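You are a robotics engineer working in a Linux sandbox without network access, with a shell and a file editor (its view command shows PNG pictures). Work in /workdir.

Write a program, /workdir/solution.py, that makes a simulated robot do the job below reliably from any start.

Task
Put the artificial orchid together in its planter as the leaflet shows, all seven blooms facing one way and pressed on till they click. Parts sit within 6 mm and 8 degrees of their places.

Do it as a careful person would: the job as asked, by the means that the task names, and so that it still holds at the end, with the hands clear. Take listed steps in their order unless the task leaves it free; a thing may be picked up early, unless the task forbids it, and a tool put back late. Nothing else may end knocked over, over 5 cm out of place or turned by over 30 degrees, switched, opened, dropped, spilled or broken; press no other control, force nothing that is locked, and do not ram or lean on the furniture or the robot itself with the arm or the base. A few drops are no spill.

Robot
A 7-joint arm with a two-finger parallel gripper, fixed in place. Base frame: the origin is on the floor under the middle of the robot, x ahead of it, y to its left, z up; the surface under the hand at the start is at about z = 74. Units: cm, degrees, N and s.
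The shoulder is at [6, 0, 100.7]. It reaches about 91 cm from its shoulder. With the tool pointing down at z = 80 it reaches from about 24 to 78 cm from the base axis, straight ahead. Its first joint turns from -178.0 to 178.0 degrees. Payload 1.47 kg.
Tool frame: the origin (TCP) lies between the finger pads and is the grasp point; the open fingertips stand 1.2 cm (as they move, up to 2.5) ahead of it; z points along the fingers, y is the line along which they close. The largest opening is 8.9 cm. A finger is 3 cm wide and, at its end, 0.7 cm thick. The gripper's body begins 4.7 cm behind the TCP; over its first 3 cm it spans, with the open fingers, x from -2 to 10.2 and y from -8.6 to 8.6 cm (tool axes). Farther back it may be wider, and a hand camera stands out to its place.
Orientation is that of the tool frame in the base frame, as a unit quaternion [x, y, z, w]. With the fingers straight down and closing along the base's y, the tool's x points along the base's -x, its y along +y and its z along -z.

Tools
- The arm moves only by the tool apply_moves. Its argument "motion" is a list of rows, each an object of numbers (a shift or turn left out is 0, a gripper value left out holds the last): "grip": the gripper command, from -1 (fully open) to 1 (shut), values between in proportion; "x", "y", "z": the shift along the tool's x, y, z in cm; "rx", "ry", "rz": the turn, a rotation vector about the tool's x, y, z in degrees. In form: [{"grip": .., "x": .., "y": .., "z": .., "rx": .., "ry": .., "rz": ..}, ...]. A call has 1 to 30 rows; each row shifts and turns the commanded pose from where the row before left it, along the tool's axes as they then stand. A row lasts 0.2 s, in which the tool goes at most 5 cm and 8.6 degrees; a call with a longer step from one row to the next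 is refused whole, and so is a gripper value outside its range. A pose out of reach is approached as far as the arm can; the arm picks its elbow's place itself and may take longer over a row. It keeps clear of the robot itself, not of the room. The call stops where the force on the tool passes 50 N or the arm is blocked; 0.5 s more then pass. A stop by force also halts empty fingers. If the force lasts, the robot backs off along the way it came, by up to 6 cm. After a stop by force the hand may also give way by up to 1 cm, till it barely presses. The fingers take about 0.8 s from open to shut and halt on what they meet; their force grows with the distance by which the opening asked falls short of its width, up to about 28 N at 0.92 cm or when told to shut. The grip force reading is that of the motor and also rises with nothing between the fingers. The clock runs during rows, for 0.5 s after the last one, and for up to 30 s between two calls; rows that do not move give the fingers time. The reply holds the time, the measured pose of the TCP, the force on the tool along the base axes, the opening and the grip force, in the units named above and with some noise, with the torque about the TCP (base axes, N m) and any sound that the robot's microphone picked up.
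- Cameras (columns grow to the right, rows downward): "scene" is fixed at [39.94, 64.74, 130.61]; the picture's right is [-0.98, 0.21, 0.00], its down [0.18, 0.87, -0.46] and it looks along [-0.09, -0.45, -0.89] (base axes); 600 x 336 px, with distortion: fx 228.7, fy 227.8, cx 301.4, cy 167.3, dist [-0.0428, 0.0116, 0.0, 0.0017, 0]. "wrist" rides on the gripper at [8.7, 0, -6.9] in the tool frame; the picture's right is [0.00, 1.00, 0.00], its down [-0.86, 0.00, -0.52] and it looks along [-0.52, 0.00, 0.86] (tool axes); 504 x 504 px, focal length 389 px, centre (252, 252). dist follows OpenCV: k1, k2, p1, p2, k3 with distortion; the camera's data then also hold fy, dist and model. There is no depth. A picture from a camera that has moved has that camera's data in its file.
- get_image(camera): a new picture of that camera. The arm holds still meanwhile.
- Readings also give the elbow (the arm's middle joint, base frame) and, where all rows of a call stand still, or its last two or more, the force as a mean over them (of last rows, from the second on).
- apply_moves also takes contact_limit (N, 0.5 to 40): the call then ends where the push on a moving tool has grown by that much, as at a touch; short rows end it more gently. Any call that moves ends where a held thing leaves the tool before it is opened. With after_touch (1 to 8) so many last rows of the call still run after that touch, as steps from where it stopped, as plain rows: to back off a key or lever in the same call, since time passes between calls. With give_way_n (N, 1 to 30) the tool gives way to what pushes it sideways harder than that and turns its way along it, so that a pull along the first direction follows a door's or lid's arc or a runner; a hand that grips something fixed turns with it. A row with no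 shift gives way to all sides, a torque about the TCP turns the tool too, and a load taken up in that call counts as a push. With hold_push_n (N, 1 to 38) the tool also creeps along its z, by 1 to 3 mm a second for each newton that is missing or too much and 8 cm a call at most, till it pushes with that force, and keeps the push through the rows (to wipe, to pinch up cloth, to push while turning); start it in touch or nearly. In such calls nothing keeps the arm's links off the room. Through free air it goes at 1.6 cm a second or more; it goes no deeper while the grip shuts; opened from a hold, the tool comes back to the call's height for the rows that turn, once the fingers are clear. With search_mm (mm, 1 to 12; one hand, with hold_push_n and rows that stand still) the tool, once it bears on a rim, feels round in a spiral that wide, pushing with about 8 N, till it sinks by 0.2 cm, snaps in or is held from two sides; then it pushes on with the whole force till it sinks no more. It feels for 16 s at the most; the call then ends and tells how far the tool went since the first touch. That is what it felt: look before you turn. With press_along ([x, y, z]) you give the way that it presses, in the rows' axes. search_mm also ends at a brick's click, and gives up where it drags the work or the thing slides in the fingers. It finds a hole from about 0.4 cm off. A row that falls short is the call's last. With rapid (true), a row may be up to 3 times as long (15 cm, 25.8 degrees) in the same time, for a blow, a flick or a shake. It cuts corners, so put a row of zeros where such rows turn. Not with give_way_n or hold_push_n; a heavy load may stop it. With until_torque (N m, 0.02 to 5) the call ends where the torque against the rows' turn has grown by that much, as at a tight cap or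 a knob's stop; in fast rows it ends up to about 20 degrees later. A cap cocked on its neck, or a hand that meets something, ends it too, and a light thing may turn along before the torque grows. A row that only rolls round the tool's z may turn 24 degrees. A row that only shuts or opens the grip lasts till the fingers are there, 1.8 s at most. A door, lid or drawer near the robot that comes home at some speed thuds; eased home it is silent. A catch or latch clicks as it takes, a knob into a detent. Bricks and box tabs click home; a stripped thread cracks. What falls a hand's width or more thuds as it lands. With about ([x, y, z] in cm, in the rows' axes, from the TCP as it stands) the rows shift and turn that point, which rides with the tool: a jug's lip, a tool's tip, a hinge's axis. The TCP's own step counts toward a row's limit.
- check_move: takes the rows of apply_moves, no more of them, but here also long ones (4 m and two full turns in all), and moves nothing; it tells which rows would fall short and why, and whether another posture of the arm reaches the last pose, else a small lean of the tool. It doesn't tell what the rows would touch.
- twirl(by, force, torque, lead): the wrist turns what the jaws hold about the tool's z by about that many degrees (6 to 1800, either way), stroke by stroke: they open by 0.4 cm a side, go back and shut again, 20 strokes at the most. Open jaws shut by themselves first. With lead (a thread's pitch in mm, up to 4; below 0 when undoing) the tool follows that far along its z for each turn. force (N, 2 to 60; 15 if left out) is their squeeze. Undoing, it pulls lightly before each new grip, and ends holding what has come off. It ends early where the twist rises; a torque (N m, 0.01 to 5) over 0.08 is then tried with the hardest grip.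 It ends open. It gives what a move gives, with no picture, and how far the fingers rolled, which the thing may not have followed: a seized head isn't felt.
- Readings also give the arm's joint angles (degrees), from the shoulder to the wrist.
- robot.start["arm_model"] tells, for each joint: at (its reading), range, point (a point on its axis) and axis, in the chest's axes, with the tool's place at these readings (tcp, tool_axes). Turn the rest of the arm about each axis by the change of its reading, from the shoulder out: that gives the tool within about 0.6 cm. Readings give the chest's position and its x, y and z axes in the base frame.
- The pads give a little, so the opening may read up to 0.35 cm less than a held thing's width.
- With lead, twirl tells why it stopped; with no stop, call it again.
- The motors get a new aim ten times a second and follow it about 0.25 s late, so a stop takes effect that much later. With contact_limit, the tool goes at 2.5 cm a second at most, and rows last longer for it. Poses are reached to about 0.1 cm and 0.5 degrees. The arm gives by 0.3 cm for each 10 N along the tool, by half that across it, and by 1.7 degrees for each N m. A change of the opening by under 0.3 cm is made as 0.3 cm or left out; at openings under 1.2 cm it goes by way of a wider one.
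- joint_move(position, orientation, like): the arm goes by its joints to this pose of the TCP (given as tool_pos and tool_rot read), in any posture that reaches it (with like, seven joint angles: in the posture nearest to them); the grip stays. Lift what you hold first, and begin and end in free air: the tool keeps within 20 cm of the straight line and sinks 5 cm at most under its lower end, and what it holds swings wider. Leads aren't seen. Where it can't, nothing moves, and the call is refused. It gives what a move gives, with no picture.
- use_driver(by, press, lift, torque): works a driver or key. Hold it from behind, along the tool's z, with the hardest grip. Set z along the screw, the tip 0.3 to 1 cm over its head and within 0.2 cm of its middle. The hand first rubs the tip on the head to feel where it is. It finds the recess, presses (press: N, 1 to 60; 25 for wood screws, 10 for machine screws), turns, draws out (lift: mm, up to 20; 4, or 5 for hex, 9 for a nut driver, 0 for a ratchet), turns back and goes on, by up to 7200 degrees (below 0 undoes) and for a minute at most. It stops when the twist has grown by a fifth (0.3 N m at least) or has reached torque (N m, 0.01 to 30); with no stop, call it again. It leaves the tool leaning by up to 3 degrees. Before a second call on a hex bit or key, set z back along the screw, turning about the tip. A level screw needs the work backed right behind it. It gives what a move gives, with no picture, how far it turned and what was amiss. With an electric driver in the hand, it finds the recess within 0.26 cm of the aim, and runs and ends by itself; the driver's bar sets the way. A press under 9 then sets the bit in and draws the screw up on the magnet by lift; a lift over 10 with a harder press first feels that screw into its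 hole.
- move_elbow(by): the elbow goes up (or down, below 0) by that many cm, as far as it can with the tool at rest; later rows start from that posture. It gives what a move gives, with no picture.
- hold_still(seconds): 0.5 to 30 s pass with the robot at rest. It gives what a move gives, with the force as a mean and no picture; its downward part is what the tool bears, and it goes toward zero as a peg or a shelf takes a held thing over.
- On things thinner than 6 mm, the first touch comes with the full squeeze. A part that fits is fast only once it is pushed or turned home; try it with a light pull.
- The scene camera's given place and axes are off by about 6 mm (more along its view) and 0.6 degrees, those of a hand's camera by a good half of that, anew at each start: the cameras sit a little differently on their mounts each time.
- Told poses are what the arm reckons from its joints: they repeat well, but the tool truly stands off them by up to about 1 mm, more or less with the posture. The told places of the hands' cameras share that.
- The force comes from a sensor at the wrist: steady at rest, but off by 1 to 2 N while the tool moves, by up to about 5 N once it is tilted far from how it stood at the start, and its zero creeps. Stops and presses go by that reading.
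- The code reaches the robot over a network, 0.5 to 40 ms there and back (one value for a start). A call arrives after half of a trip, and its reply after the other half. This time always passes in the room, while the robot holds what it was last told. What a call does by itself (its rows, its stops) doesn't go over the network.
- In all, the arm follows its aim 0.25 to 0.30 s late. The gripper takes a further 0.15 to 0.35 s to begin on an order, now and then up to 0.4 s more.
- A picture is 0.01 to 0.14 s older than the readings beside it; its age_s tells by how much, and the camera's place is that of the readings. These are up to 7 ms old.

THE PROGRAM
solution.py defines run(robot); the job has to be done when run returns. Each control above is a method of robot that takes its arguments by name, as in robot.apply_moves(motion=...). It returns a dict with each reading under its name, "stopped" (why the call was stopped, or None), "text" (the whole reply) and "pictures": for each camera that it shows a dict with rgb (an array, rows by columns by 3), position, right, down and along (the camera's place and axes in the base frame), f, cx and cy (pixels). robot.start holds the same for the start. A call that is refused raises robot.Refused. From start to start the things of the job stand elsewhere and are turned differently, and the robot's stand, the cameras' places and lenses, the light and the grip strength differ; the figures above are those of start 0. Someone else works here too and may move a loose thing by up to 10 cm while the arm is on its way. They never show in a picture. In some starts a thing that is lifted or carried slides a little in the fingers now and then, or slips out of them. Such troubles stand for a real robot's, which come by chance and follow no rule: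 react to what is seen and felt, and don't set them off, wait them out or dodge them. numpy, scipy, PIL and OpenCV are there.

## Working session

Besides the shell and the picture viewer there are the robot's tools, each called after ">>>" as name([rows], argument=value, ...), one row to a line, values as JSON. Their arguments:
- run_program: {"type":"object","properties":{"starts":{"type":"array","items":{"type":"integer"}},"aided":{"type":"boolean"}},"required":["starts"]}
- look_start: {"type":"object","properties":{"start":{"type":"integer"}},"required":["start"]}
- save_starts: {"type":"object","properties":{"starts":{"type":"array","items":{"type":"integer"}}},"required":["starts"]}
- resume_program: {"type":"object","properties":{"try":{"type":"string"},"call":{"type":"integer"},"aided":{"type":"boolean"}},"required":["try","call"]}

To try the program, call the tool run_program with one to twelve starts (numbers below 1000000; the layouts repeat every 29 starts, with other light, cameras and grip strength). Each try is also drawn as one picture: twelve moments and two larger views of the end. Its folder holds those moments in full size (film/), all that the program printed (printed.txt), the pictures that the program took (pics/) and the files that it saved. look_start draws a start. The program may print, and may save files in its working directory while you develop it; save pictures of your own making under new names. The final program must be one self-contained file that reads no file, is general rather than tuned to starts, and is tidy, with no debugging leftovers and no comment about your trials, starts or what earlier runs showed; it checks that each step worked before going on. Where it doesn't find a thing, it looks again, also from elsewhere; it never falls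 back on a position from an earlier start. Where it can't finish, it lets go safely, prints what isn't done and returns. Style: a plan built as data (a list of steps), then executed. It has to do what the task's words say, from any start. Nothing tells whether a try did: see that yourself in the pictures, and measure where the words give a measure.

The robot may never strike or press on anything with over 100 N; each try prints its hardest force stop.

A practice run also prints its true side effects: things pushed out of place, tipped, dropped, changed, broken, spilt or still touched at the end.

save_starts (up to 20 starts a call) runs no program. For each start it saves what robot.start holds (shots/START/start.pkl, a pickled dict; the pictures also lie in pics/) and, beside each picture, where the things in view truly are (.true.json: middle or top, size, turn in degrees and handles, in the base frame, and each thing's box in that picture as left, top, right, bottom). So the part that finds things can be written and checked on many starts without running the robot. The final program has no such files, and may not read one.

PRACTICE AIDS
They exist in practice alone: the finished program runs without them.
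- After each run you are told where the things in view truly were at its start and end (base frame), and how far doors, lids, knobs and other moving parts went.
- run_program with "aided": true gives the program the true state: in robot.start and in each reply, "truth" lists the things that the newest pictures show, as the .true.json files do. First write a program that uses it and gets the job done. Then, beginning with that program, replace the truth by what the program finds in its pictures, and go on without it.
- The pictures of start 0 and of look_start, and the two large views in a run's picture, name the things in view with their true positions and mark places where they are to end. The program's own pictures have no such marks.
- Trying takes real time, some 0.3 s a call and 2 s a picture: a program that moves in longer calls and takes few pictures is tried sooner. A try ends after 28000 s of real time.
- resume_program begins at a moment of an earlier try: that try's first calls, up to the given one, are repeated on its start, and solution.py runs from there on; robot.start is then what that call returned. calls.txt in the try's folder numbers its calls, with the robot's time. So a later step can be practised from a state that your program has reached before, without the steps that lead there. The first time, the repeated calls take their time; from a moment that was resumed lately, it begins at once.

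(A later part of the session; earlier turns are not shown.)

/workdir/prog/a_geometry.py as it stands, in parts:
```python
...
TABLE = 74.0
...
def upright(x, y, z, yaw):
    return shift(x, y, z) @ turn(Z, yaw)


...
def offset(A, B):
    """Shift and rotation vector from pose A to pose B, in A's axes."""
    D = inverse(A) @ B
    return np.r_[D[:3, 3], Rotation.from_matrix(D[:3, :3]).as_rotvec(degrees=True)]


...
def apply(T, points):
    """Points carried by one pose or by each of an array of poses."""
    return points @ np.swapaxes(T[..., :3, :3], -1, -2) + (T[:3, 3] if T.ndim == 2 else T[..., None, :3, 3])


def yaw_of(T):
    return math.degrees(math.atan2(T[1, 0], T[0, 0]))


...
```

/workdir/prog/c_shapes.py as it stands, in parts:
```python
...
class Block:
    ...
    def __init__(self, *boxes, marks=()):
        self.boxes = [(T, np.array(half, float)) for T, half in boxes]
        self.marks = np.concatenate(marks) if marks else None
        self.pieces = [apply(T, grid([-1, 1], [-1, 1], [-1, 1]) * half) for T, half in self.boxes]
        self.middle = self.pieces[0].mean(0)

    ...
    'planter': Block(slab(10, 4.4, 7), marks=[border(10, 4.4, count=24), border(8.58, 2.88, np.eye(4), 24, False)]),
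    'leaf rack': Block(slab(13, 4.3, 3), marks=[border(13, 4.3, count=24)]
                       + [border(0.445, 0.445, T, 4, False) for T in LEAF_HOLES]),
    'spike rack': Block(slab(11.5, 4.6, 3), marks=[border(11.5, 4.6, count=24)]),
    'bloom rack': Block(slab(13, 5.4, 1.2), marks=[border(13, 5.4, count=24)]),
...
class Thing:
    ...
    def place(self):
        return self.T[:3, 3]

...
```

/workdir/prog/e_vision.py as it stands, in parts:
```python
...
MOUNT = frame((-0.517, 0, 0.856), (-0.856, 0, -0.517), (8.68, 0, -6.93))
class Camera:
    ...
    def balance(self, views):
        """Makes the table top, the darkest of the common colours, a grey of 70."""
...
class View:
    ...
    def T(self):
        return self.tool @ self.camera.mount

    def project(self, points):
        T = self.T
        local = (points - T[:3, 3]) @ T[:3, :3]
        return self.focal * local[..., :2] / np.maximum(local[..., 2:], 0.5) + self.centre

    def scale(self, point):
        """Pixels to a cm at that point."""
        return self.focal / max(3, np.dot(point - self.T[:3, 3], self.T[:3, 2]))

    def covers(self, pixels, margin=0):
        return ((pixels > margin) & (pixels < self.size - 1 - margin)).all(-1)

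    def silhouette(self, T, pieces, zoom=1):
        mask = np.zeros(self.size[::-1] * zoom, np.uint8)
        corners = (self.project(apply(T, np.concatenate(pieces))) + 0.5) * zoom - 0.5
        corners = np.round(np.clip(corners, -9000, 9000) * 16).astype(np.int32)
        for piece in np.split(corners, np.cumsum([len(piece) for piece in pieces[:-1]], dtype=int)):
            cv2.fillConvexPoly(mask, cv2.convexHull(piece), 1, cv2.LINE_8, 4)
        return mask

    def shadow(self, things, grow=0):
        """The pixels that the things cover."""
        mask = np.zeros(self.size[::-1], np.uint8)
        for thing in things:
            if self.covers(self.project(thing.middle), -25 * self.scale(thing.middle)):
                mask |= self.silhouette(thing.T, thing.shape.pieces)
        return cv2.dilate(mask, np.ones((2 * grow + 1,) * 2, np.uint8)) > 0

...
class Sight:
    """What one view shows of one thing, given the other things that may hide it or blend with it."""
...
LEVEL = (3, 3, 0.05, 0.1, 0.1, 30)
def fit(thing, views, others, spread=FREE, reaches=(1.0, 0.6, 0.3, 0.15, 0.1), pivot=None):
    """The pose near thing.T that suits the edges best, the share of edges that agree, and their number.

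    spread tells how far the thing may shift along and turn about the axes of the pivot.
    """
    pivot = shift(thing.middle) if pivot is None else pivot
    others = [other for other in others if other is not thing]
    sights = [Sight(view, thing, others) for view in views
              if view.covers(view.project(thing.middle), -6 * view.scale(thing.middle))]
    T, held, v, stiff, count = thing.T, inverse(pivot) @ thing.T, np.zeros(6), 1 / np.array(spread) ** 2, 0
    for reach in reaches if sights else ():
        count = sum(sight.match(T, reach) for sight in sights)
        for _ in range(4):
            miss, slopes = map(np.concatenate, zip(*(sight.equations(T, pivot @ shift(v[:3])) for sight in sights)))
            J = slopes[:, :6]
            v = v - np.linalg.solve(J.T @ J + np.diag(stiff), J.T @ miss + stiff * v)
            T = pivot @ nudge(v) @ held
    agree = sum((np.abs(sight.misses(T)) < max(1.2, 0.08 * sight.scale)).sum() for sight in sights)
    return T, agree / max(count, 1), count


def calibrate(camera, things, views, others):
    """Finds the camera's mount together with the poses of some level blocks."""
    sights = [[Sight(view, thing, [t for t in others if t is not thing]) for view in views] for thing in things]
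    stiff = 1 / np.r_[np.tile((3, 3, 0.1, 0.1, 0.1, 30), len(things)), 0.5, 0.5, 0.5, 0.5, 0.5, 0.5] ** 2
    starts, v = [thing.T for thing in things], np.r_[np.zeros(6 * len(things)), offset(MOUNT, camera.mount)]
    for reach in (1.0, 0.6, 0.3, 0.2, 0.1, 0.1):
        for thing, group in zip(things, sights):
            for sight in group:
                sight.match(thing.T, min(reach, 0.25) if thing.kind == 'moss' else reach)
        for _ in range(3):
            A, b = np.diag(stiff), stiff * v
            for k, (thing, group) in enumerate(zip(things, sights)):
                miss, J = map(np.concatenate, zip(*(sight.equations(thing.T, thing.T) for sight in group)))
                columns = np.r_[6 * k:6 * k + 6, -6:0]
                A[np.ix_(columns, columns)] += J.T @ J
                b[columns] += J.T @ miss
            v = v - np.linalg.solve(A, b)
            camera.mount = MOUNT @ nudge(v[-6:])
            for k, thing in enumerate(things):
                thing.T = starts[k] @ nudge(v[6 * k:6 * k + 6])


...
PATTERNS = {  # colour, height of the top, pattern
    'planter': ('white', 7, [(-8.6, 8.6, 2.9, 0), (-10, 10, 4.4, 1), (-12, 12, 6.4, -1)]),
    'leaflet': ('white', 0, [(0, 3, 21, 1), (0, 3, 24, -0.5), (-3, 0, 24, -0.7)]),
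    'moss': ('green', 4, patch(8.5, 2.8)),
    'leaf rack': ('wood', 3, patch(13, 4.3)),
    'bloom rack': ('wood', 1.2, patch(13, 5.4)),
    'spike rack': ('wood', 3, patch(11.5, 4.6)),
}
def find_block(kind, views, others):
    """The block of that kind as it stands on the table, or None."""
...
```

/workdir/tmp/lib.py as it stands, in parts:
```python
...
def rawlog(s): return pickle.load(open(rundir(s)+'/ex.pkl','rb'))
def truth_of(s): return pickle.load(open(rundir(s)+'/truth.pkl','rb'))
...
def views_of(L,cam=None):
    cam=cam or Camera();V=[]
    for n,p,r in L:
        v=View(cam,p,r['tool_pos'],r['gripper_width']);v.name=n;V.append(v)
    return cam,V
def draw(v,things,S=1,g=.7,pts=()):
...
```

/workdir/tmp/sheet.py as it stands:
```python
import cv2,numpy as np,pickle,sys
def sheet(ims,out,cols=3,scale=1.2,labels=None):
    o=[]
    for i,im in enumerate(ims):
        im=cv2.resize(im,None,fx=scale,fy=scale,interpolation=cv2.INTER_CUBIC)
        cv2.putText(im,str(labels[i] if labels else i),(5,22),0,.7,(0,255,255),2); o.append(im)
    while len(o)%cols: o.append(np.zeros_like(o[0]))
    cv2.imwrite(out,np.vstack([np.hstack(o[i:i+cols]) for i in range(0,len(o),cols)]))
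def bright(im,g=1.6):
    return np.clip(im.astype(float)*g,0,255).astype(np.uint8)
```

```bash
cd /workdir; python - <<'E'
s=open('prog/e_vision.py').read()
s=s.replace('''    sights = [Sight(view, thing, others) for view in views
              if view.covers(view.project(thing.middle), -6 * view.scale(thing.middle))]
''','''    sights = [Sight(view, thing, others) for view in views if view.shows(thing)]
''')
s=s.replace('''            if self.covers(self.project(thing.middle), -25 * self.scale(thing.middle)):
''','''            if self.shows(thing):
''')
s=s.replace('''    def silhouette(self''','''    def shows(self, thing):
        pixels = self.project(apply(thing.T, thing.shape.hull))
        ahead = (apply(thing.T, thing.shape.hull) - self.T[:3, 3]) @ self.T[:3, 2] > 1
        return ahead.any() and (pixels[ahead].max(0) > 0).all() and (pixels[ahead].min(0) < self.size).all()

    def silhouette(self''')
s=s.replace('''for t in others if t is not thing]) for view in views] for thing in things]''','''for t in others if t is not thing]) for view in views if view.shows(thing)]
              for thing in things]''')
open('prog/e_vision.py','w').write(s)
s=open('prog/c_shapes.py').read()
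s=s.replace("self.middle = self.pieces[0].mean(0)","self.middle, self.hull = self.pieces[0].mean(0), np.concatenate(self.pieces)")
open('prog/c_shapes.py','w').write(s)
E
cat > tmp/t.py <<'E'
exec(open('/workdir/tmp/lib.py').read())
import io,contextlib
print({t['name']:t['size'] for s in range(29,58) for t in truth_of(s)})
for s in (29,33,34,35,36,38,41,42,44,45):
    cam,V=views_of(rawlog(s));t=time.time();cam.balance(V[:9]);found=[]
    with contextlib.redirect_stdout(io.StringIO()):
        for k in ('planter','moss'): found.append(find_block(k,V[:9],found))
    o=[]
    for vs in (V[:9],V[:10],V):
        calibrate(cam,found,vs,found);o.append(offset(MOUNT,cam.mount))
        print(s,len(vs),o[-1].round(2),[(f.place.round(2).tolist(),round(fit(f,vs,found,LEVEL,(.1,))[1],2)) for f in found])
    if s==35: ims=[draw(v,found,2) for v in (V[1],V[2],V[6],V[10])]
sheet(ims[:2],'tmp/a.png',2,.9)
E
python tmp/t.py
```

```text
{'stone planter': [20.0, 8.8, 7.0], 'moss block': [17.0, 5.6, 4.0], 'long leaf': [13.3, 5.0, 8.7], 'short leaf': [9.3, 4.2, 8.6], 'short flower spike': [17.1, 1.4, 16.8], 'tall flower spike': [19.2, 1.4, 24.6], 'orchid bloom': [4.8, 1.8, 4.4], 'spike block': [24.0, 9.0, 3.0], 'leaflet': [42.0, 19.3, 26.5], 'leaf block': [9.0, 27.0, 3.0], 'bloom peg block': [26.0, 10.8, 3.9]}
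29 9 [-0.22  0.28  0.49  0.02  0.49  0.48] [([36.76, 47.86, 80.66], np.float64(0.99)), ([27.58, 41.68, 77.69], np.float64(1.0))]
29 10 [-0.21  0.15  0.39 -0.1   0.49  0.48] [([36.77, 47.88, 80.7], np.float64(0.99)), ([27.6, 41.7, 77.79], np.float64(1.0))]
29 13 [-0.25  0.33  0.2   0.07  0.55  0.51] [([36.79, 47.87, 80.87], np.float64(0.99)), ([27.6, 41.69, 77.99], np.float64(1.0))]
33 9 [ 0.27 -0.02  0.06 -0.26 -0.17 -0.29] [([29.4, 45.73, 80.45], np.float64(0.99)), ([30.13, 22.22, 77.63], np.float64(0.98))]
33 10 [ 0.24 -0.15 -0.05 -0.38 -0.12 -0.3 ] [([29.41, 45.74, 80.53], np.float64(0.99)), ([30.13, 22.22, 77.71], np.float64(1.0))]
33 13 [ 0.25  0.01 -0.3  -0.24 -0.09 -0.24] [([29.43, 45.75, 80.74], np.float64(0.99)), ([30.14, 22.22, 77.89], np.float64(1.0))]
34 9 [-0.05 -0.07  0.14 -0.21  0.02  0.14] [([59.38, 0.75, 81.22], np.float64(1.0)), ([39.09, -5.71, 78.29], np.float64(1.0))]
34 10 [-0.08  0.06  0.2  -0.07  0.03  0.15] [([59.35, 0.76, 81.17], np.float64(1.0)), ([39.08, -5.7, 78.22], np.float64(1.0))]
34 13 [-0.07 -0.08  0.37 -0.21 -0.    0.11] [([59.35, 0.78, 81.01], np.float64(1.0)), ([39.08, -5.69, 78.08], np.float64(1.0))]
35 9 [ 0.23 -0.2  -0.05  0.31 -0.12 -0.26] [([47.65, 7.7, 81.19], np.float64(1.0)), ([32.8, 9.27, 78.26], np.float64(1.0))]
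35 10 [ 0.45 -0.14  0.16  0.28 -0.21 -0.09] [([47.58, 7.6, 81.09], np.float64(1.0)), ([32.76, 9.22, 78.21], np.float64(1.0))]
35 13 [ 0.35 -0.29  0.42  0.16 -0.07 -0.08] [([47.61, 7.58, 80.87], np.float64(1.0)), ([32.8, 9.2, 77.99], np.float64(1.0))]
36 9 [-0.04  0.07  0.24  0.34  0.19  0.2 ] [([42.62, 40.09, 81.41], np.float64(0.79)), ([44.14, 8.77, 77.72], np.float64(0.5))]
36 10 [0.04 0.08 0.32 0.4  0.12 0.2 ] [([42.63, 40.13, 81.36], np.float64(0.8)), ([44.18, 8.81, 77.75], np.float64(0.45))]
36 13 [0.06 0.08 0.37 0.38 0.12 0.21] [([42.65, 40.12, 81.33], np.float64(0.81)), ([44.23, 8.78, 77.78], np.float64(0.39))]
38 9 [ 0.27 -0.11  0.04  0.09  0.2   0.08] [([38.89, 33.19, 81.48], np.float64(0.99)), ([51.61, 7.73, 78.5], np.float64(1.0))]
38 10 [ 0.5   0.13  0.11  0.34 -0.03  0.12] [([38.86, 33.16, 81.34], np.float64(0.99)), ([51.58, 7.72, 78.43], np.float64(1.0))]
38 13 [ 0.22 -0.04  0.43  0.18  0.32  0.12] [([38.88, 33.15, 81.1], np.float64(0.99)), ([51.55, 7.68, 78.14], np.float64(1.0))]
41 9 [ 0.43 -0.3  -0.03 -0.04  0.11  0.01] [([47.35, -19.35, 81.01], np.float64(1.0)), ([26.38, -36.08, 77.99], np.float64(1.0))]
41 10 [ 0.48 -0.29 -0.02 -0.03  0.08  0.05] [([47.35, -19.35, 80.99], np.float64(1.0)), ([26.37, -36.06, 78.0], np.float64(1.0))]
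41 13 [ 0.43 -0.29  0.01 -0.03  0.13  0.05] [([47.35, -19.36, 80.98], np.float64(1.0)), ([26.36, -36.07, 77.99], np.float64(1.0))]
42 9 [ 0.03  0.29  0.16 -0.08 -0.03 -0.17] [([57.79, 3.24, 80.48], np.float64(0.97)), ([36.16, 9.62, 77.36], np.float64(1.0))]
42 10 [ 0.58 -0.16  0.21 -0.55 -0.61 -0.15] [([57.84, 3.22, 80.48], np.float64(1.0)), ([36.18, 9.62, 77.53], np.float64(1.0))]
42 13 [ 0.48  0.09 -0.07 -0.35 -0.46 -0.11] [([57.83, 3.17, 80.73], np.float64(1.0)), ([36.19, 9.57, 77.78], np.float64(1.0))]
44 9 [-0.27 -0.04 -0.34  0.56  0.12  0.46] [([58.02, 4.25, 81.44], np.float64(1.0)), ([33.28, -5.24, 78.22], np.float64(1.0))]
44 10 [-0.43 -0.15 -0.08  0.35  0.1   0.29] [([57.88, 4.38, 81.29], np.float64(1.0)), ([33.27, -5.15, 78.31], np.float64(1.0))]
44 13 [-0.4  -0.11  0.02  0.4   0.09  0.29] [([57.89, 4.36, 81.18], np.float64(1.0)), ([33.33, -5.17, 78.27], np.float64(1.0))]
45 9 [-0.27 -0.09  0.08 -0.13  0.25 -0.25] [([48.05, -2.64, 80.86], np.float64(1.0)), ([32.76, 0.06, 78.0], np.float64(1.0))]
45 10 [-0.34  0.01  0.07 -0.06  0.27 -0.32] [([48.04, -2.6, 80.88], np.float64(1.0)), ([32.76, 0.09, 78.0], np.float64(1.0))]
45 13 [-0.31  0.07  0.04  0.03  0.25 -0.32] [([48.05, -2.61, 80.9], np.float64(1.0)), ([32.78, 0.08, 78.01], np.float64(1.0))]
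```

```bash
cd /workdir; sed -i "s/slab(13, 4.3, 3), marks=\[border(13, 4.3/slab(13.5, 4.5, 3), marks=[border(13.5, 4.5/; s/slab(11.5, 4.6, 3), marks=\[border(11.5, 4.6/slab(12, 4.5, 3), marks=[border(12, 4.5/" prog/c_shapes.py; sed -i "s/patch(13, 4.3)/patch(13.5, 4.5)/; s/patch(11.5, 4.6)/patch(12, 4.5)/; s/np.tile((3, 3, 0.1, 0.1, 0.1, 30)/np.tile((3, 3, 0.005, 0.02, 0.02, 30)/" prog/e_vision.py
python - <<'E'
s=open('/workdir/prog/e_vision.py').read()
s=s.replace("starts, v = [thing.T for thing in things], np.r_[np.zeros(6 * len(things)), offset(MOUNT, camera.mount)]",
"""starts = [upright(*thing.place[:2], TABLE + PATTERNS[thing.kind][1], yaw_of(thing.T)) for thing in things]
    v = np.concatenate([offset(T, thing.T) for T, thing in zip(starts, things)] + [offset(MOUNT, camera.mount)])""")
open('/workdir/prog/e_vision.py','w').write(s)
E
cat > tmp/t.py <<'E'
exec(open('/workdir/tmp/lib.py').read())
import io,contextlib
print([rawlog(s)[0][2]['chest position'] for s in range(29,40)])
for s in (29,33,35,36,38,42,44):
    cam,V=views_of(rawlog(s));t=time.time();cam.balance(V[:9]);found=[]
    with contextlib.redirect_stdout(io.StringIO()):
        for k in ('planter','moss'): found.append(find_block(k,V[:9],found))
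    o=[]
    for vs in (V[:9],V[:10],V):
        calibrate(cam,found,vs,found);o.append(offset(MOUNT,cam.mount))
        print(s,len(vs),o[-1].round(2),[(f.place.round(2).tolist(),float(round(fit(f,vs,found,LEVEL,(.1,))[1],2))) for f in found])
    if s==36: ims=[draw(v,found,2) for v in V if v.shows(found[1])]
sheet(ims[:8],'tmp/a.png',4,.46)
E
python tmp/t.py
```

```text
[[-0.0, -0.01, 100.71], [0.02, 0.0, 100.7], [-0.01, 0.0, 100.7], [0.0, -0.0, 100.7], [0.0, 0.0, 100.7], [-0.0, -0.01, 100.7], [-0.0, -0.0, 100.69], [0.01, -0.0, 100.7], [-0.01, -0.0, 100.71], [-0.01, -0.01, 100.72], [0.0, 0.01, 100.69]]
29 9 [-0.21  0.34  0.14  0.03  0.52  0.54] [([36.8, 47.85, 81.0], 0.99), ([27.62, 41.68, 78.0], 1.0)]
29 10 [-0.28  0.34  0.12  0.04  0.6   0.53] [([36.79, 47.85, 81.0], 0.99), ([27.63, 41.68, 78.0], 1.0)]
29 13 [-0.26  0.35  0.12  0.06  0.57  0.53] [([36.79, 47.87, 81.0], 0.99), ([27.6, 41.68, 78.0], 1.0)]
33 9 [ 0.19  0.16 -0.55 -0.09 -0.   -0.21] [([29.44, 45.74, 81.0], 0.99), ([30.12, 22.18, 78.0], 1.0)]
33 10 [ 0.17  0.07 -0.52 -0.19  0.01 -0.22] [([29.44, 45.74, 81.0], 0.99), ([30.12, 22.19, 78.0], 1.0)]
33 13 [ 0.22  0.07 -0.49 -0.19 -0.04 -0.2 ] [([29.44, 45.74, 81.0], 0.99), ([30.14, 22.21, 78.0], 1.0)]
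35 9 [ 0.28 -0.08  0.15  0.44 -0.11 -0.21] [([47.64, 7.66, 81.0], 1.0), ([32.8, 9.24, 78.0], 1.0)]
35 10 [ 0.41 -0.17  0.21  0.33 -0.17 -0.1 ] [([47.62, 7.6, 81.0], 1.0), ([32.81, 9.2, 78.0], 0.99)]
35 13 [ 0.37 -0.26  0.33  0.19 -0.09 -0.08] [([47.61, 7.59, 81.0], 1.0), ([32.8, 9.2, 78.0], 1.0)]
36 9 [ 0.04  0.4   0.61  0.46 -0.31  0.12] [([42.28, 39.88, 81.0], 0.78), ([43.88, 8.59, 78.0], 0.58)]
36 10 [ 0.1   0.42  0.62  0.46 -0.38  0.13] [([42.28, 39.87, 81.0], 0.79), ([43.87, 8.58, 78.0], 0.51)]
36 13 [-0.09  0.6   0.65  0.63 -0.14  0.13] [([42.28, 39.83, 81.0], 0.78), ([43.9, 8.56, 78.0], 0.43)]
38 9 [ 0.28 -0.16  0.54  0.08  0.24  0.11] [([38.89, 33.15, 81.0], 0.99), ([51.58, 7.69, 78.0], 1.0)]
38 10 [ 0.21 -0.11  0.56  0.12  0.32  0.1 ] [([38.89, 33.15, 81.0], 0.99), ([51.58, 7.69, 78.0], 1.0)]
38 13 [ 0.21 -0.13  0.57  0.1   0.33  0.11] [([38.89, 33.15, 81.0], 0.99), ([51.56, 7.69, 78.0], 1.0)]
42 9 [ 0.26  0.21 -0.4  -0.22 -0.19 -0.09] [([57.83, 3.16, 81.0], 1.0), ([36.2, 9.58, 78.0], 1.0)]
42 10 [ 0.45  0.24 -0.35 -0.23 -0.4  -0.06] [([57.81, 3.14, 81.0], 1.0), ([36.19, 9.56, 78.0], 1.0)]
42 13 [ 0.45  0.22 -0.34 -0.27 -0.41 -0.07] [([57.8, 3.14, 81.0], 1.0), ([36.18, 9.55, 78.0], 1.0)]
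44 9 [-0.27 -0.2   0.18  0.31 -0.02  0.33] [([57.92, 4.34, 81.0], 1.0), ([33.29, -5.19, 78.0], 1.0)]
44 10 [-0.43 -0.33  0.19  0.21  0.1   0.24] [([57.94, 4.39, 81.0], 1.0), ([33.31, -5.16, 78.0], 1.0)]
44 13 [-0.41 -0.28  0.24  0.25  0.1   0.25] [([57.93, 4.37, 81.0], 1.0), ([33.34, -5.18, 78.0], 1.0)]
```

View /workdir/tmp/a.png

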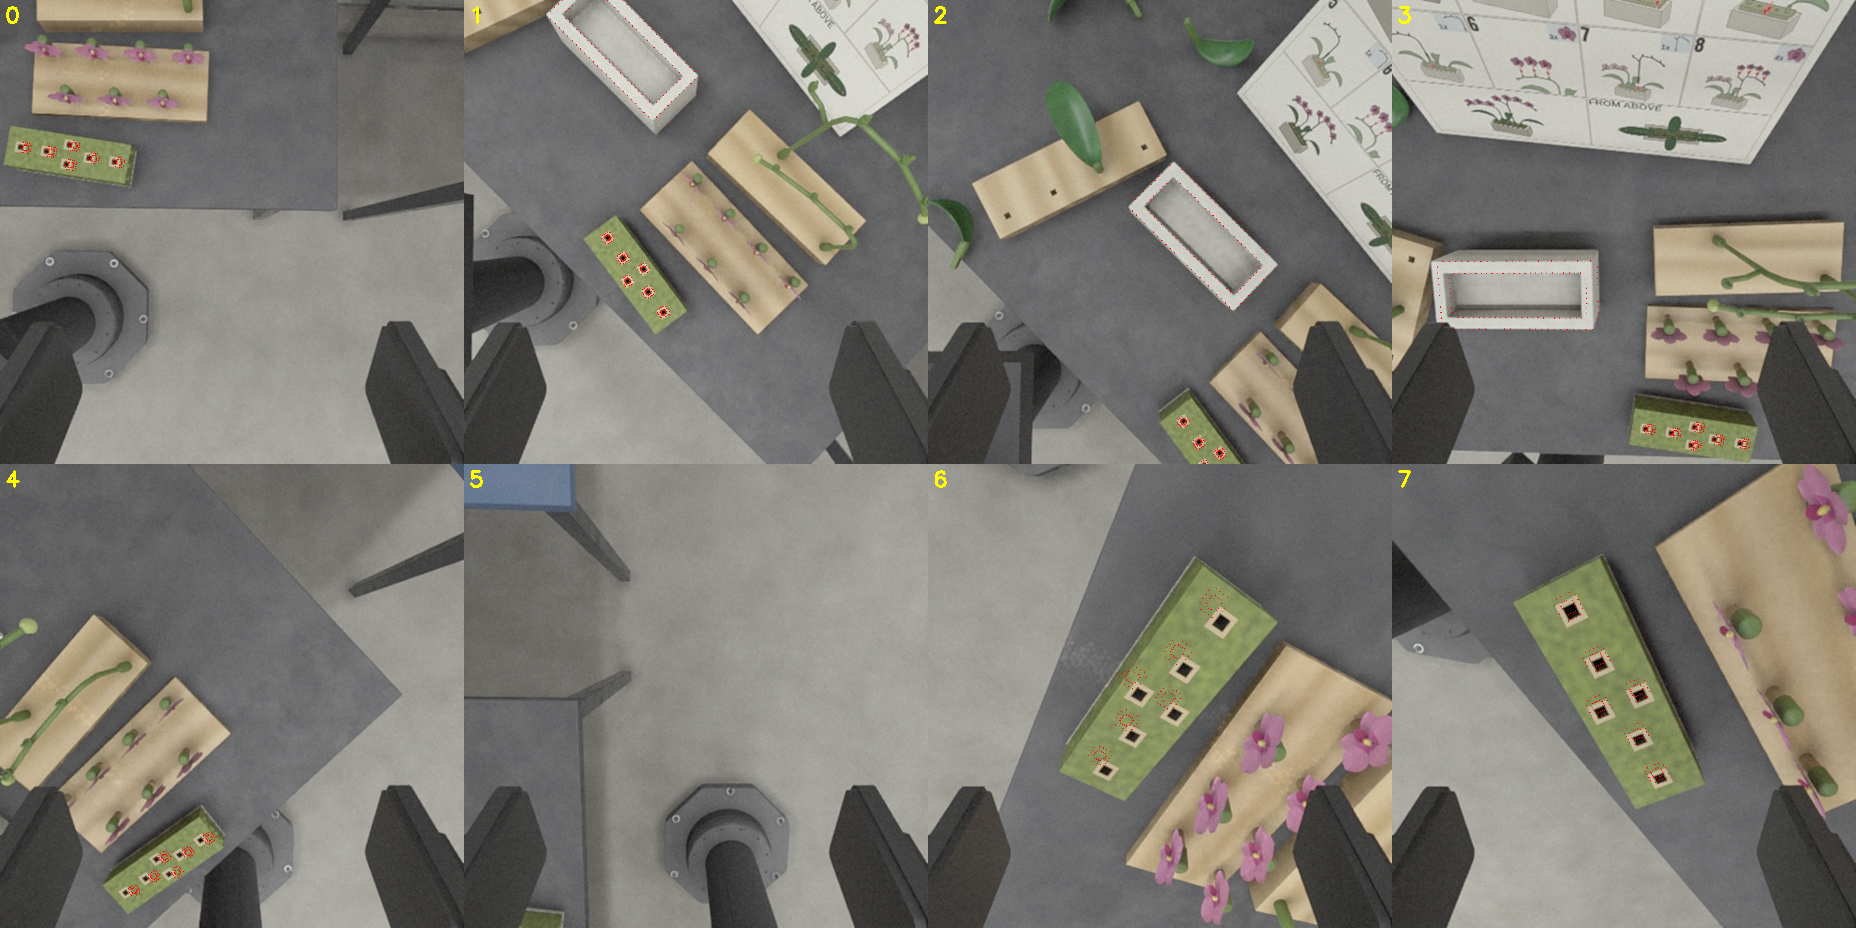

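```bash
cd /workdir && ls prog src tmp runs && wc -l prog/* && cat prog/a_geometry.py prog/b_arm.py
```

```text
prog:
a_geometry.py
b_arm.py
c_shapes.py
d_planning.py
e_vision.py
f_control.py

runs:
002_start1
004_start16
005_start16
006_start0
007_start12
007_start6
008_start6
009_start6
010_start6
011_start6
012_start6
013_start0
013_start13
014_start13
015_start6
016_start6
017_start6
018_start29
018_start30
019_start31
019_start32
019_start33
019_start34
019_start35
019_start36
019_start37
019_start38
019_start39
019_start40
019_start41
019_start42
020_start43
020_start44
020_start45
020_start46
020_start47
020_start48
020_start49
020_start50
020_start51
020_start52
020_start53
020_start54
021_start55
021_start56
021_start57

src:
base.py
dev.py
dev2.py
ex1.py
ex2.py
ex3.py
ex4.py
ex5.py
kin.py
p1.py
p2.py
p3.py
p4.py
q1.py
q2.py
s1.py

tmp:
a.png
b.png
bloom.pkl
bloom.py
c.png
cal.py
d.png
eng.py
g1.py
leaf.pkl
leaf.py
lib.py
long.png
m1.png
m2.png
m3.png
mont.py
mossfit.py
planter.py
s0.png
sh.py
sheet.py
short.png
spike.pkl
spike.py
t.py
tab.py
  125 prog/a_geometry.py
  133 prog/b_arm.py
  203 prog/c_shapes.py
  134 prog/d_planning.py
  330 prog/e_vision.py
   60 prog/f_control.py
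  985 total
"""Puts the artificial orchid together in its planter. Lengths are in cm, angles in degrees, forces in N."""
import functools
import heapq
import itertools
import math

import cv2
import numpy as np
from scipy import ndimage
from scipy.interpolate import CubicSpline
from scipy.spatial import ConvexHull, cKDTree
from scipy.spatial.transform import Rotation

X, Y, Z = np.eye(3)
TABLE = 74.0


class Trouble(Exception):
    """A step did not work out."""


# ---------------------------------------------------------------- geometry
def sin(degrees):
    return np.sin(np.radians(degrees))


def cos(degrees):
    return np.cos(np.radians(degrees))


def length(v):
    return np.linalg.norm(v, axis=-1)


def unit(v):
    v = np.asarray(v, float)
    return v / (length(v)[..., None] + 1e-12)


def dots(a, b):
    return np.einsum('...i,...i->...', a, b)


def angle(a, b):
    return np.degrees(np.arccos(np.clip(dots(unit(a), unit(b)), -1, 1)))


def pose(R, p):
    T = np.eye(4)
    T[:3, :3], T[:3, 3] = R, p
    return T


def shift(*p):
    return pose(np.eye(3), p[0] if len(p) == 1 else p)


def turn(axis, degrees):
    return pose(Rotation.from_rotvec(unit(axis) * degrees, degrees=True).as_matrix(), 0)


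def upright(x, y, z, yaw):
    return shift(x, y, z) @ turn(Z, yaw)


def frame(z, y, p):
    """The pose at p whose z axis is z and whose y axis is nearest to y."""
    z = unit(z)
    y = unit(y - np.dot(y, z) * z)
    return pose(np.column_stack([np.cross(y, z), y, z]), p)


def inverse(T):
    return pose(T[:3, :3].T, -T[:3, :3].T @ T[:3, 3])


def nudge(v):
    """The pose given by a shift and a rotation vector."""
    return pose(Rotation.from_rotvec(v[3:6], degrees=True).as_matrix(), v[:3])


def offset(A, B):
    """Shift and rotation vector from pose A to pose B, in A's axes."""
    D = inverse(A) @ B
    return np.r_[D[:3, 3], Rotation.from_matrix(D[:3, :3]).as_rotvec(degrees=True)]


def apart(A, B):
    """Distance and angle between two poses."""
    v = offset(A, B)
    return length(v[:3]), length(v[3:])


def between(A, B, count):
    """Poses in equal steps from A, which is left out, to B."""
    v = offset(A, B)
    return [A @ nudge(v * (i + 1) / count) for i in range(count)]


def apply(T, points):
    """Points carried by one pose or by each of an array of poses."""
    return points @ np.swapaxes(T[..., :3, :3], -1, -2) + (T[:3, 3] if T.ndim == 2 else T[..., None, :3, 3])


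def yaw_of(T):
    return math.degrees(math.atan2(T[1, 0], T[0, 0]))


def grid(*axes):
    return np.array(list(itertools.product(*axes)), float)


def thin_out(points, cell):
    return points[np.unique(np.floor(points / cell), axis=0, return_index=True)[1]]


def spread_out(points, count):
    """So many of the points, as far from each other as can be."""
    chosen, gap = [], length(points - points.mean(0))
    for _ in range(min(count, len(points))):
        chosen.append(points[gap.argmax()])
        gap = np.minimum(gap if len(chosen) > 1 else np.inf, length(points - chosen[-1]))
    return np.array(chosen)


# ---------------------------------------------------------------- the arm and the hand
SHOULDER = np.array([6.0, 0.0, 100.7])
LINKS = [(0, 0, 0), (0, -90, 0), (0, 90, 29.3), (5.25, 90, 0), (7.75, 90, 34.25), (0, 90, 0), (7.6, -90, 24.7)]
LIMITS = np.array([[-175, 175], [-116, 118], [-175, 175], [-3, 181], [-175, 175], [-95, 178], [-175, 175.0]])
ARM_BALLS = np.array([  # link, centre in its frame, radius
    (1, 0, 0, 7, 5.5), (1, 0, -8, 8, 4.5), (1, 0, -15, 7, 5), (1, 0, -15, 0, 5), (2, 0, 0, -8, 5), (2, 3, 0, -2, 5.8),
    (3, 0, 0, 0, 5.8), (3, 0, 0, 7, 5), (3, 7, -6, 7, 4.5), (3, 7.75, -12, 3, 5), (4, 0, 0, -17, 4.4),
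    (4, 0, 0, -11, 4.4), (4, 0, 5, -6, 4.2), (4, 0, 5, 0, 4.5), (4, 0, 0, -5, 4.2), (5, 0, 0, 0, 4.5),
    (6, 0, 0, -26.5, 4.4), (6, 0, 0, -22, 4.4), (6, 0, 0, -18, 4.2)])
BASE_BALLS = np.array([(6, 0, z, 6) for z in (78, 85, 92, 100)], float)
OPEN = 8.8


def link_frames(q):
    """Frames (n, 7, 4, 4) of the seven links for joint angles (n, 7); the last is the tool's."""
    q = np.radians(np.atleast_2d(q))
    q[:, 3] = np.pi - q[:, 3]
    T = np.tile(shift(SHOULDER), (len(q), 1, 1))
    frames = []
    for i, (a, alpha, d) in enumerate(LINKS):
        ca, sa, c, s = cos(alpha), sin(alpha), np.cos(q[:, i]), np.sin(q[:, i])
        A = np.zeros_like(T)
        A[:, 0, 0], A[:, 0, 1], A[:, 0, 3] = c, -s, a
        A[:, 1, 0], A[:, 1, 1], A[:, 1, 2], A[:, 1, 3] = s * ca, c * ca, -sa, -sa * d
        A[:, 2, 0], A[:, 2, 1], A[:, 2, 2], A[:, 2, 3] = s * sa, c * sa, ca, ca * d
        A[:, 3, 3] = 1
        T = T @ A
        frames.append(T)
    return np.stack(frames, 1)


def tool_at(q):
    return link_frames(q)[0, 6]


def jacobian(frames):
    """How the tool shifts (m) and turns (rad) with each joint (rad)."""
    axes = frames[:, :, :3, 2] * np.array([1, 1, 1, -1, 1, 1, 1])[:, None]
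    arms = (frames[:, 6:, :3, 3] - frames[:, :, :3, 3]) / 100
    return np.concatenate([np.cross(axes, arms), axes], 2).transpose(0, 2, 1)


def follow(q, way, step=2.0):
    """Postures (steps, n, 7) that the arm passes from each of q as the tool shifts along the vector way."""
    count = max(1, math.ceil(length(way) / step))
    passed = [np.atleast_2d(q)]
    start = link_frames(q)[:, 6]
    for i in range(1, count + 1):
        q = passed[-1]
        for _ in range(2):
            frames = link_frames(q)
            J, T = jacobian(frames), frames[:, 6]
            twist = np.cross(T[:, :3, :3], start[:, :3, :3], axis=1).sum(2) / 2
            miss = np.c_[(start[:, :3, 3] + way * i / count - T[:, :3, 3]) / 100, twist]
            Jt = J.transpose(0, 2, 1)
            q = q + np.degrees(Jt @ np.linalg.solve(J @ Jt + 1e-5 * np.eye(6), miss[..., None]))[..., 0]
        passed.append(q)
    return np.array(passed)


def postures(T, step=6.0):
    """All joint angles within the limits that put the tool at T, with the last joint on a grid."""
    q7 = np.radians(np.arange(-171, 171.1, step))
    x6 = np.outer(np.cos(q7), T[:3, 0]) - np.outer(np.sin(q7), T[:3, 1])
    z6 = np.cross(x6, T[:3, 2])
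    reach = T[:3, 3] - 24.7 * T[:3, 2] - 7.6 * x6 - SHOULDER
    upper, fore = math.hypot(29.3, 5.25), math.hypot(34.25, 7.75)
    cos_elbow = (upper ** 2 + fore ** 2 - length(reach) ** 2) / (2 * upper * fore)
    q4 = np.arccos(np.clip(cos_elbow, -1, 1)) - math.atan2(5.25, 29.3) - math.atan2(7.75, 34.25)
    # In the arm's plane (out, up) the wrist lies towards w, and the forearm's axis points along f.
    f = np.stack([np.sin(q4), -np.cos(q4)], 1)
    w = unit(np.array([5.25, 29.3]) + 34.25 * f + 7.75 * np.stack([np.cos(q4), np.sin(q4)], 1))
    f_along, f_across = dots(f, w), f[:, 0] * w[:, 1] - f[:, 1] * w[:, 0]
    u = unit(reach)
    side = z6 - dots(z6, u)[:, None] * u
    # The plane swivels about u till the forearm's axis is square to the sixth joint's.
    cos_swivel = -f_along * dots(z6, u) / (f_across * length(side) + 1e-12)
    ok = (np.abs(cos_elbow) < 1) & (np.abs(cos_swivel) <= 1)
    q7, x6, z6, q4, w, u, side, cos_swivel, f_along, f_across = (
        a[ok] for a in (q7, x6, z6, q4, w, u, unit(side), cos_swivel, f_along, f_across))
    found = []
    for sign in (1, -1):
        v = cos_swivel[:, None] * side + sign * np.sqrt(1 - cos_swivel ** 2)[:, None] * np.cross(u, side)
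        x3, z3 = w[:, :1] * u + w[:, 1:] * v, w[:, 1:] * u - w[:, :1] * v
        z5 = f_along[:, None] * u + f_across[:, None] * v
        x4 = np.cos(q4)[:, None] * x3 + np.sin(q4)[:, None] * z3
        x5 = np.cross(z5, z6)
        q5 = np.arctan2(dots(np.cross(x4, x5), z5), dots(x4, x5))
        q6 = np.arctan2(dots(np.cross(x5, x6), z6), dots(x5, x6))
        for flip in (1, -1):
            q1 = np.arctan2(flip * z3[:, 1], flip * z3[:, 0])
            q2 = flip * np.arccos(np.clip(z3[:, 2], -1, 1))
            x2 = np.stack([np.cos(q1) * np.cos(q2), np.sin(q1) * np.cos(q2), -np.sin(q2)], 1)
            q3 = np.arctan2(dots(np.cross(x2, x3), z3), dots(x2, x3))
            found.append(np.degrees(np.stack([q1, q2, q3, np.pi - q4, q5, q6, q7], 1)))
    q = np.concatenate(found)
    return q[limit_room(q) > 0]


def limit_room(q):
    return np.minimum(q - LIMITS[:, 0], LIMITS[:, 1] - q).min(-1)


def awkwardness(q):
    """A cost for postures with a low elbow, near a joint's limit or near a singularity."""
    frames = link_frames(q)
    ease = np.linalg.svd(jacobian(frames) * np.array([1, 1, 1, .3, .3, .3])[:, None], compute_uv=False)[:, -1]
    return (4 * np.maximum(0, 124 - frames[:, 3, 2, 3]) + 4 * np.maximum(0, 20 - limit_room(q))
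            + 3000 * np.maximum(0, 0.05 - ease) + np.maximum(0, np.abs(np.atleast_2d(q)[:, 2]) - 90))


def fingertip(width):
    """How far the fingertips stand ahead of the TCP."""
    return math.sqrt(5.5 ** 2 - (width / 2 - 0.9) ** 2) - 2.99


@functools.lru_cache(None)
def hand_balls(width, fine=False):
    """Balls (x, y, z, radius) that fill the hand, in the tool frame."""
    if fine:
        finger = [grid(np.linspace(-1.15, 1.15, 6), [0.35], np.linspace(-3.65, -0.35, 8), [0.35]),
                  grid(np.linspace(-1.35, 1.35, 7), [0.15, 0.55], [-0.15], [0.15]),
                  grid([-0.45, 0.45], [1.0], np.linspace(-3.7, -1.45, 4), [0.52])]
    else:
        finger = [grid([-0.8, 0.8], [0.5], [-0.7, -2.0, -3.2], [1.05])]
    finger += [grid([-0.65, 0.65], [0.95], [-4.6], [0.98]), [(0, 2.0, -5.8, 1.2), (0, 2.7, -7.4, 1.4), (0, 0.6, -6.2, 1)]]
    finger = np.concatenate(finger) + (0, width / 2, fingertip(width), 0)
    body = [grid([0], [-3, 0, 3], [-7], [2.6]), grid([0], [-1.8, 1.8], [-10.5], [3.7]),
            [(0, 0, -14, 4.4), (-4, 0, -9.6, 2.3), (-4, 0, -11, 2.3)],
            [(9.2, 0, -8.2, 2.3), (7, 0, -9.9, 1.4), (5, 0, -11.4, 1.4)]]
    return np.concatenate([finger, finger * (1, -1, 1, 1)] + body)
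```

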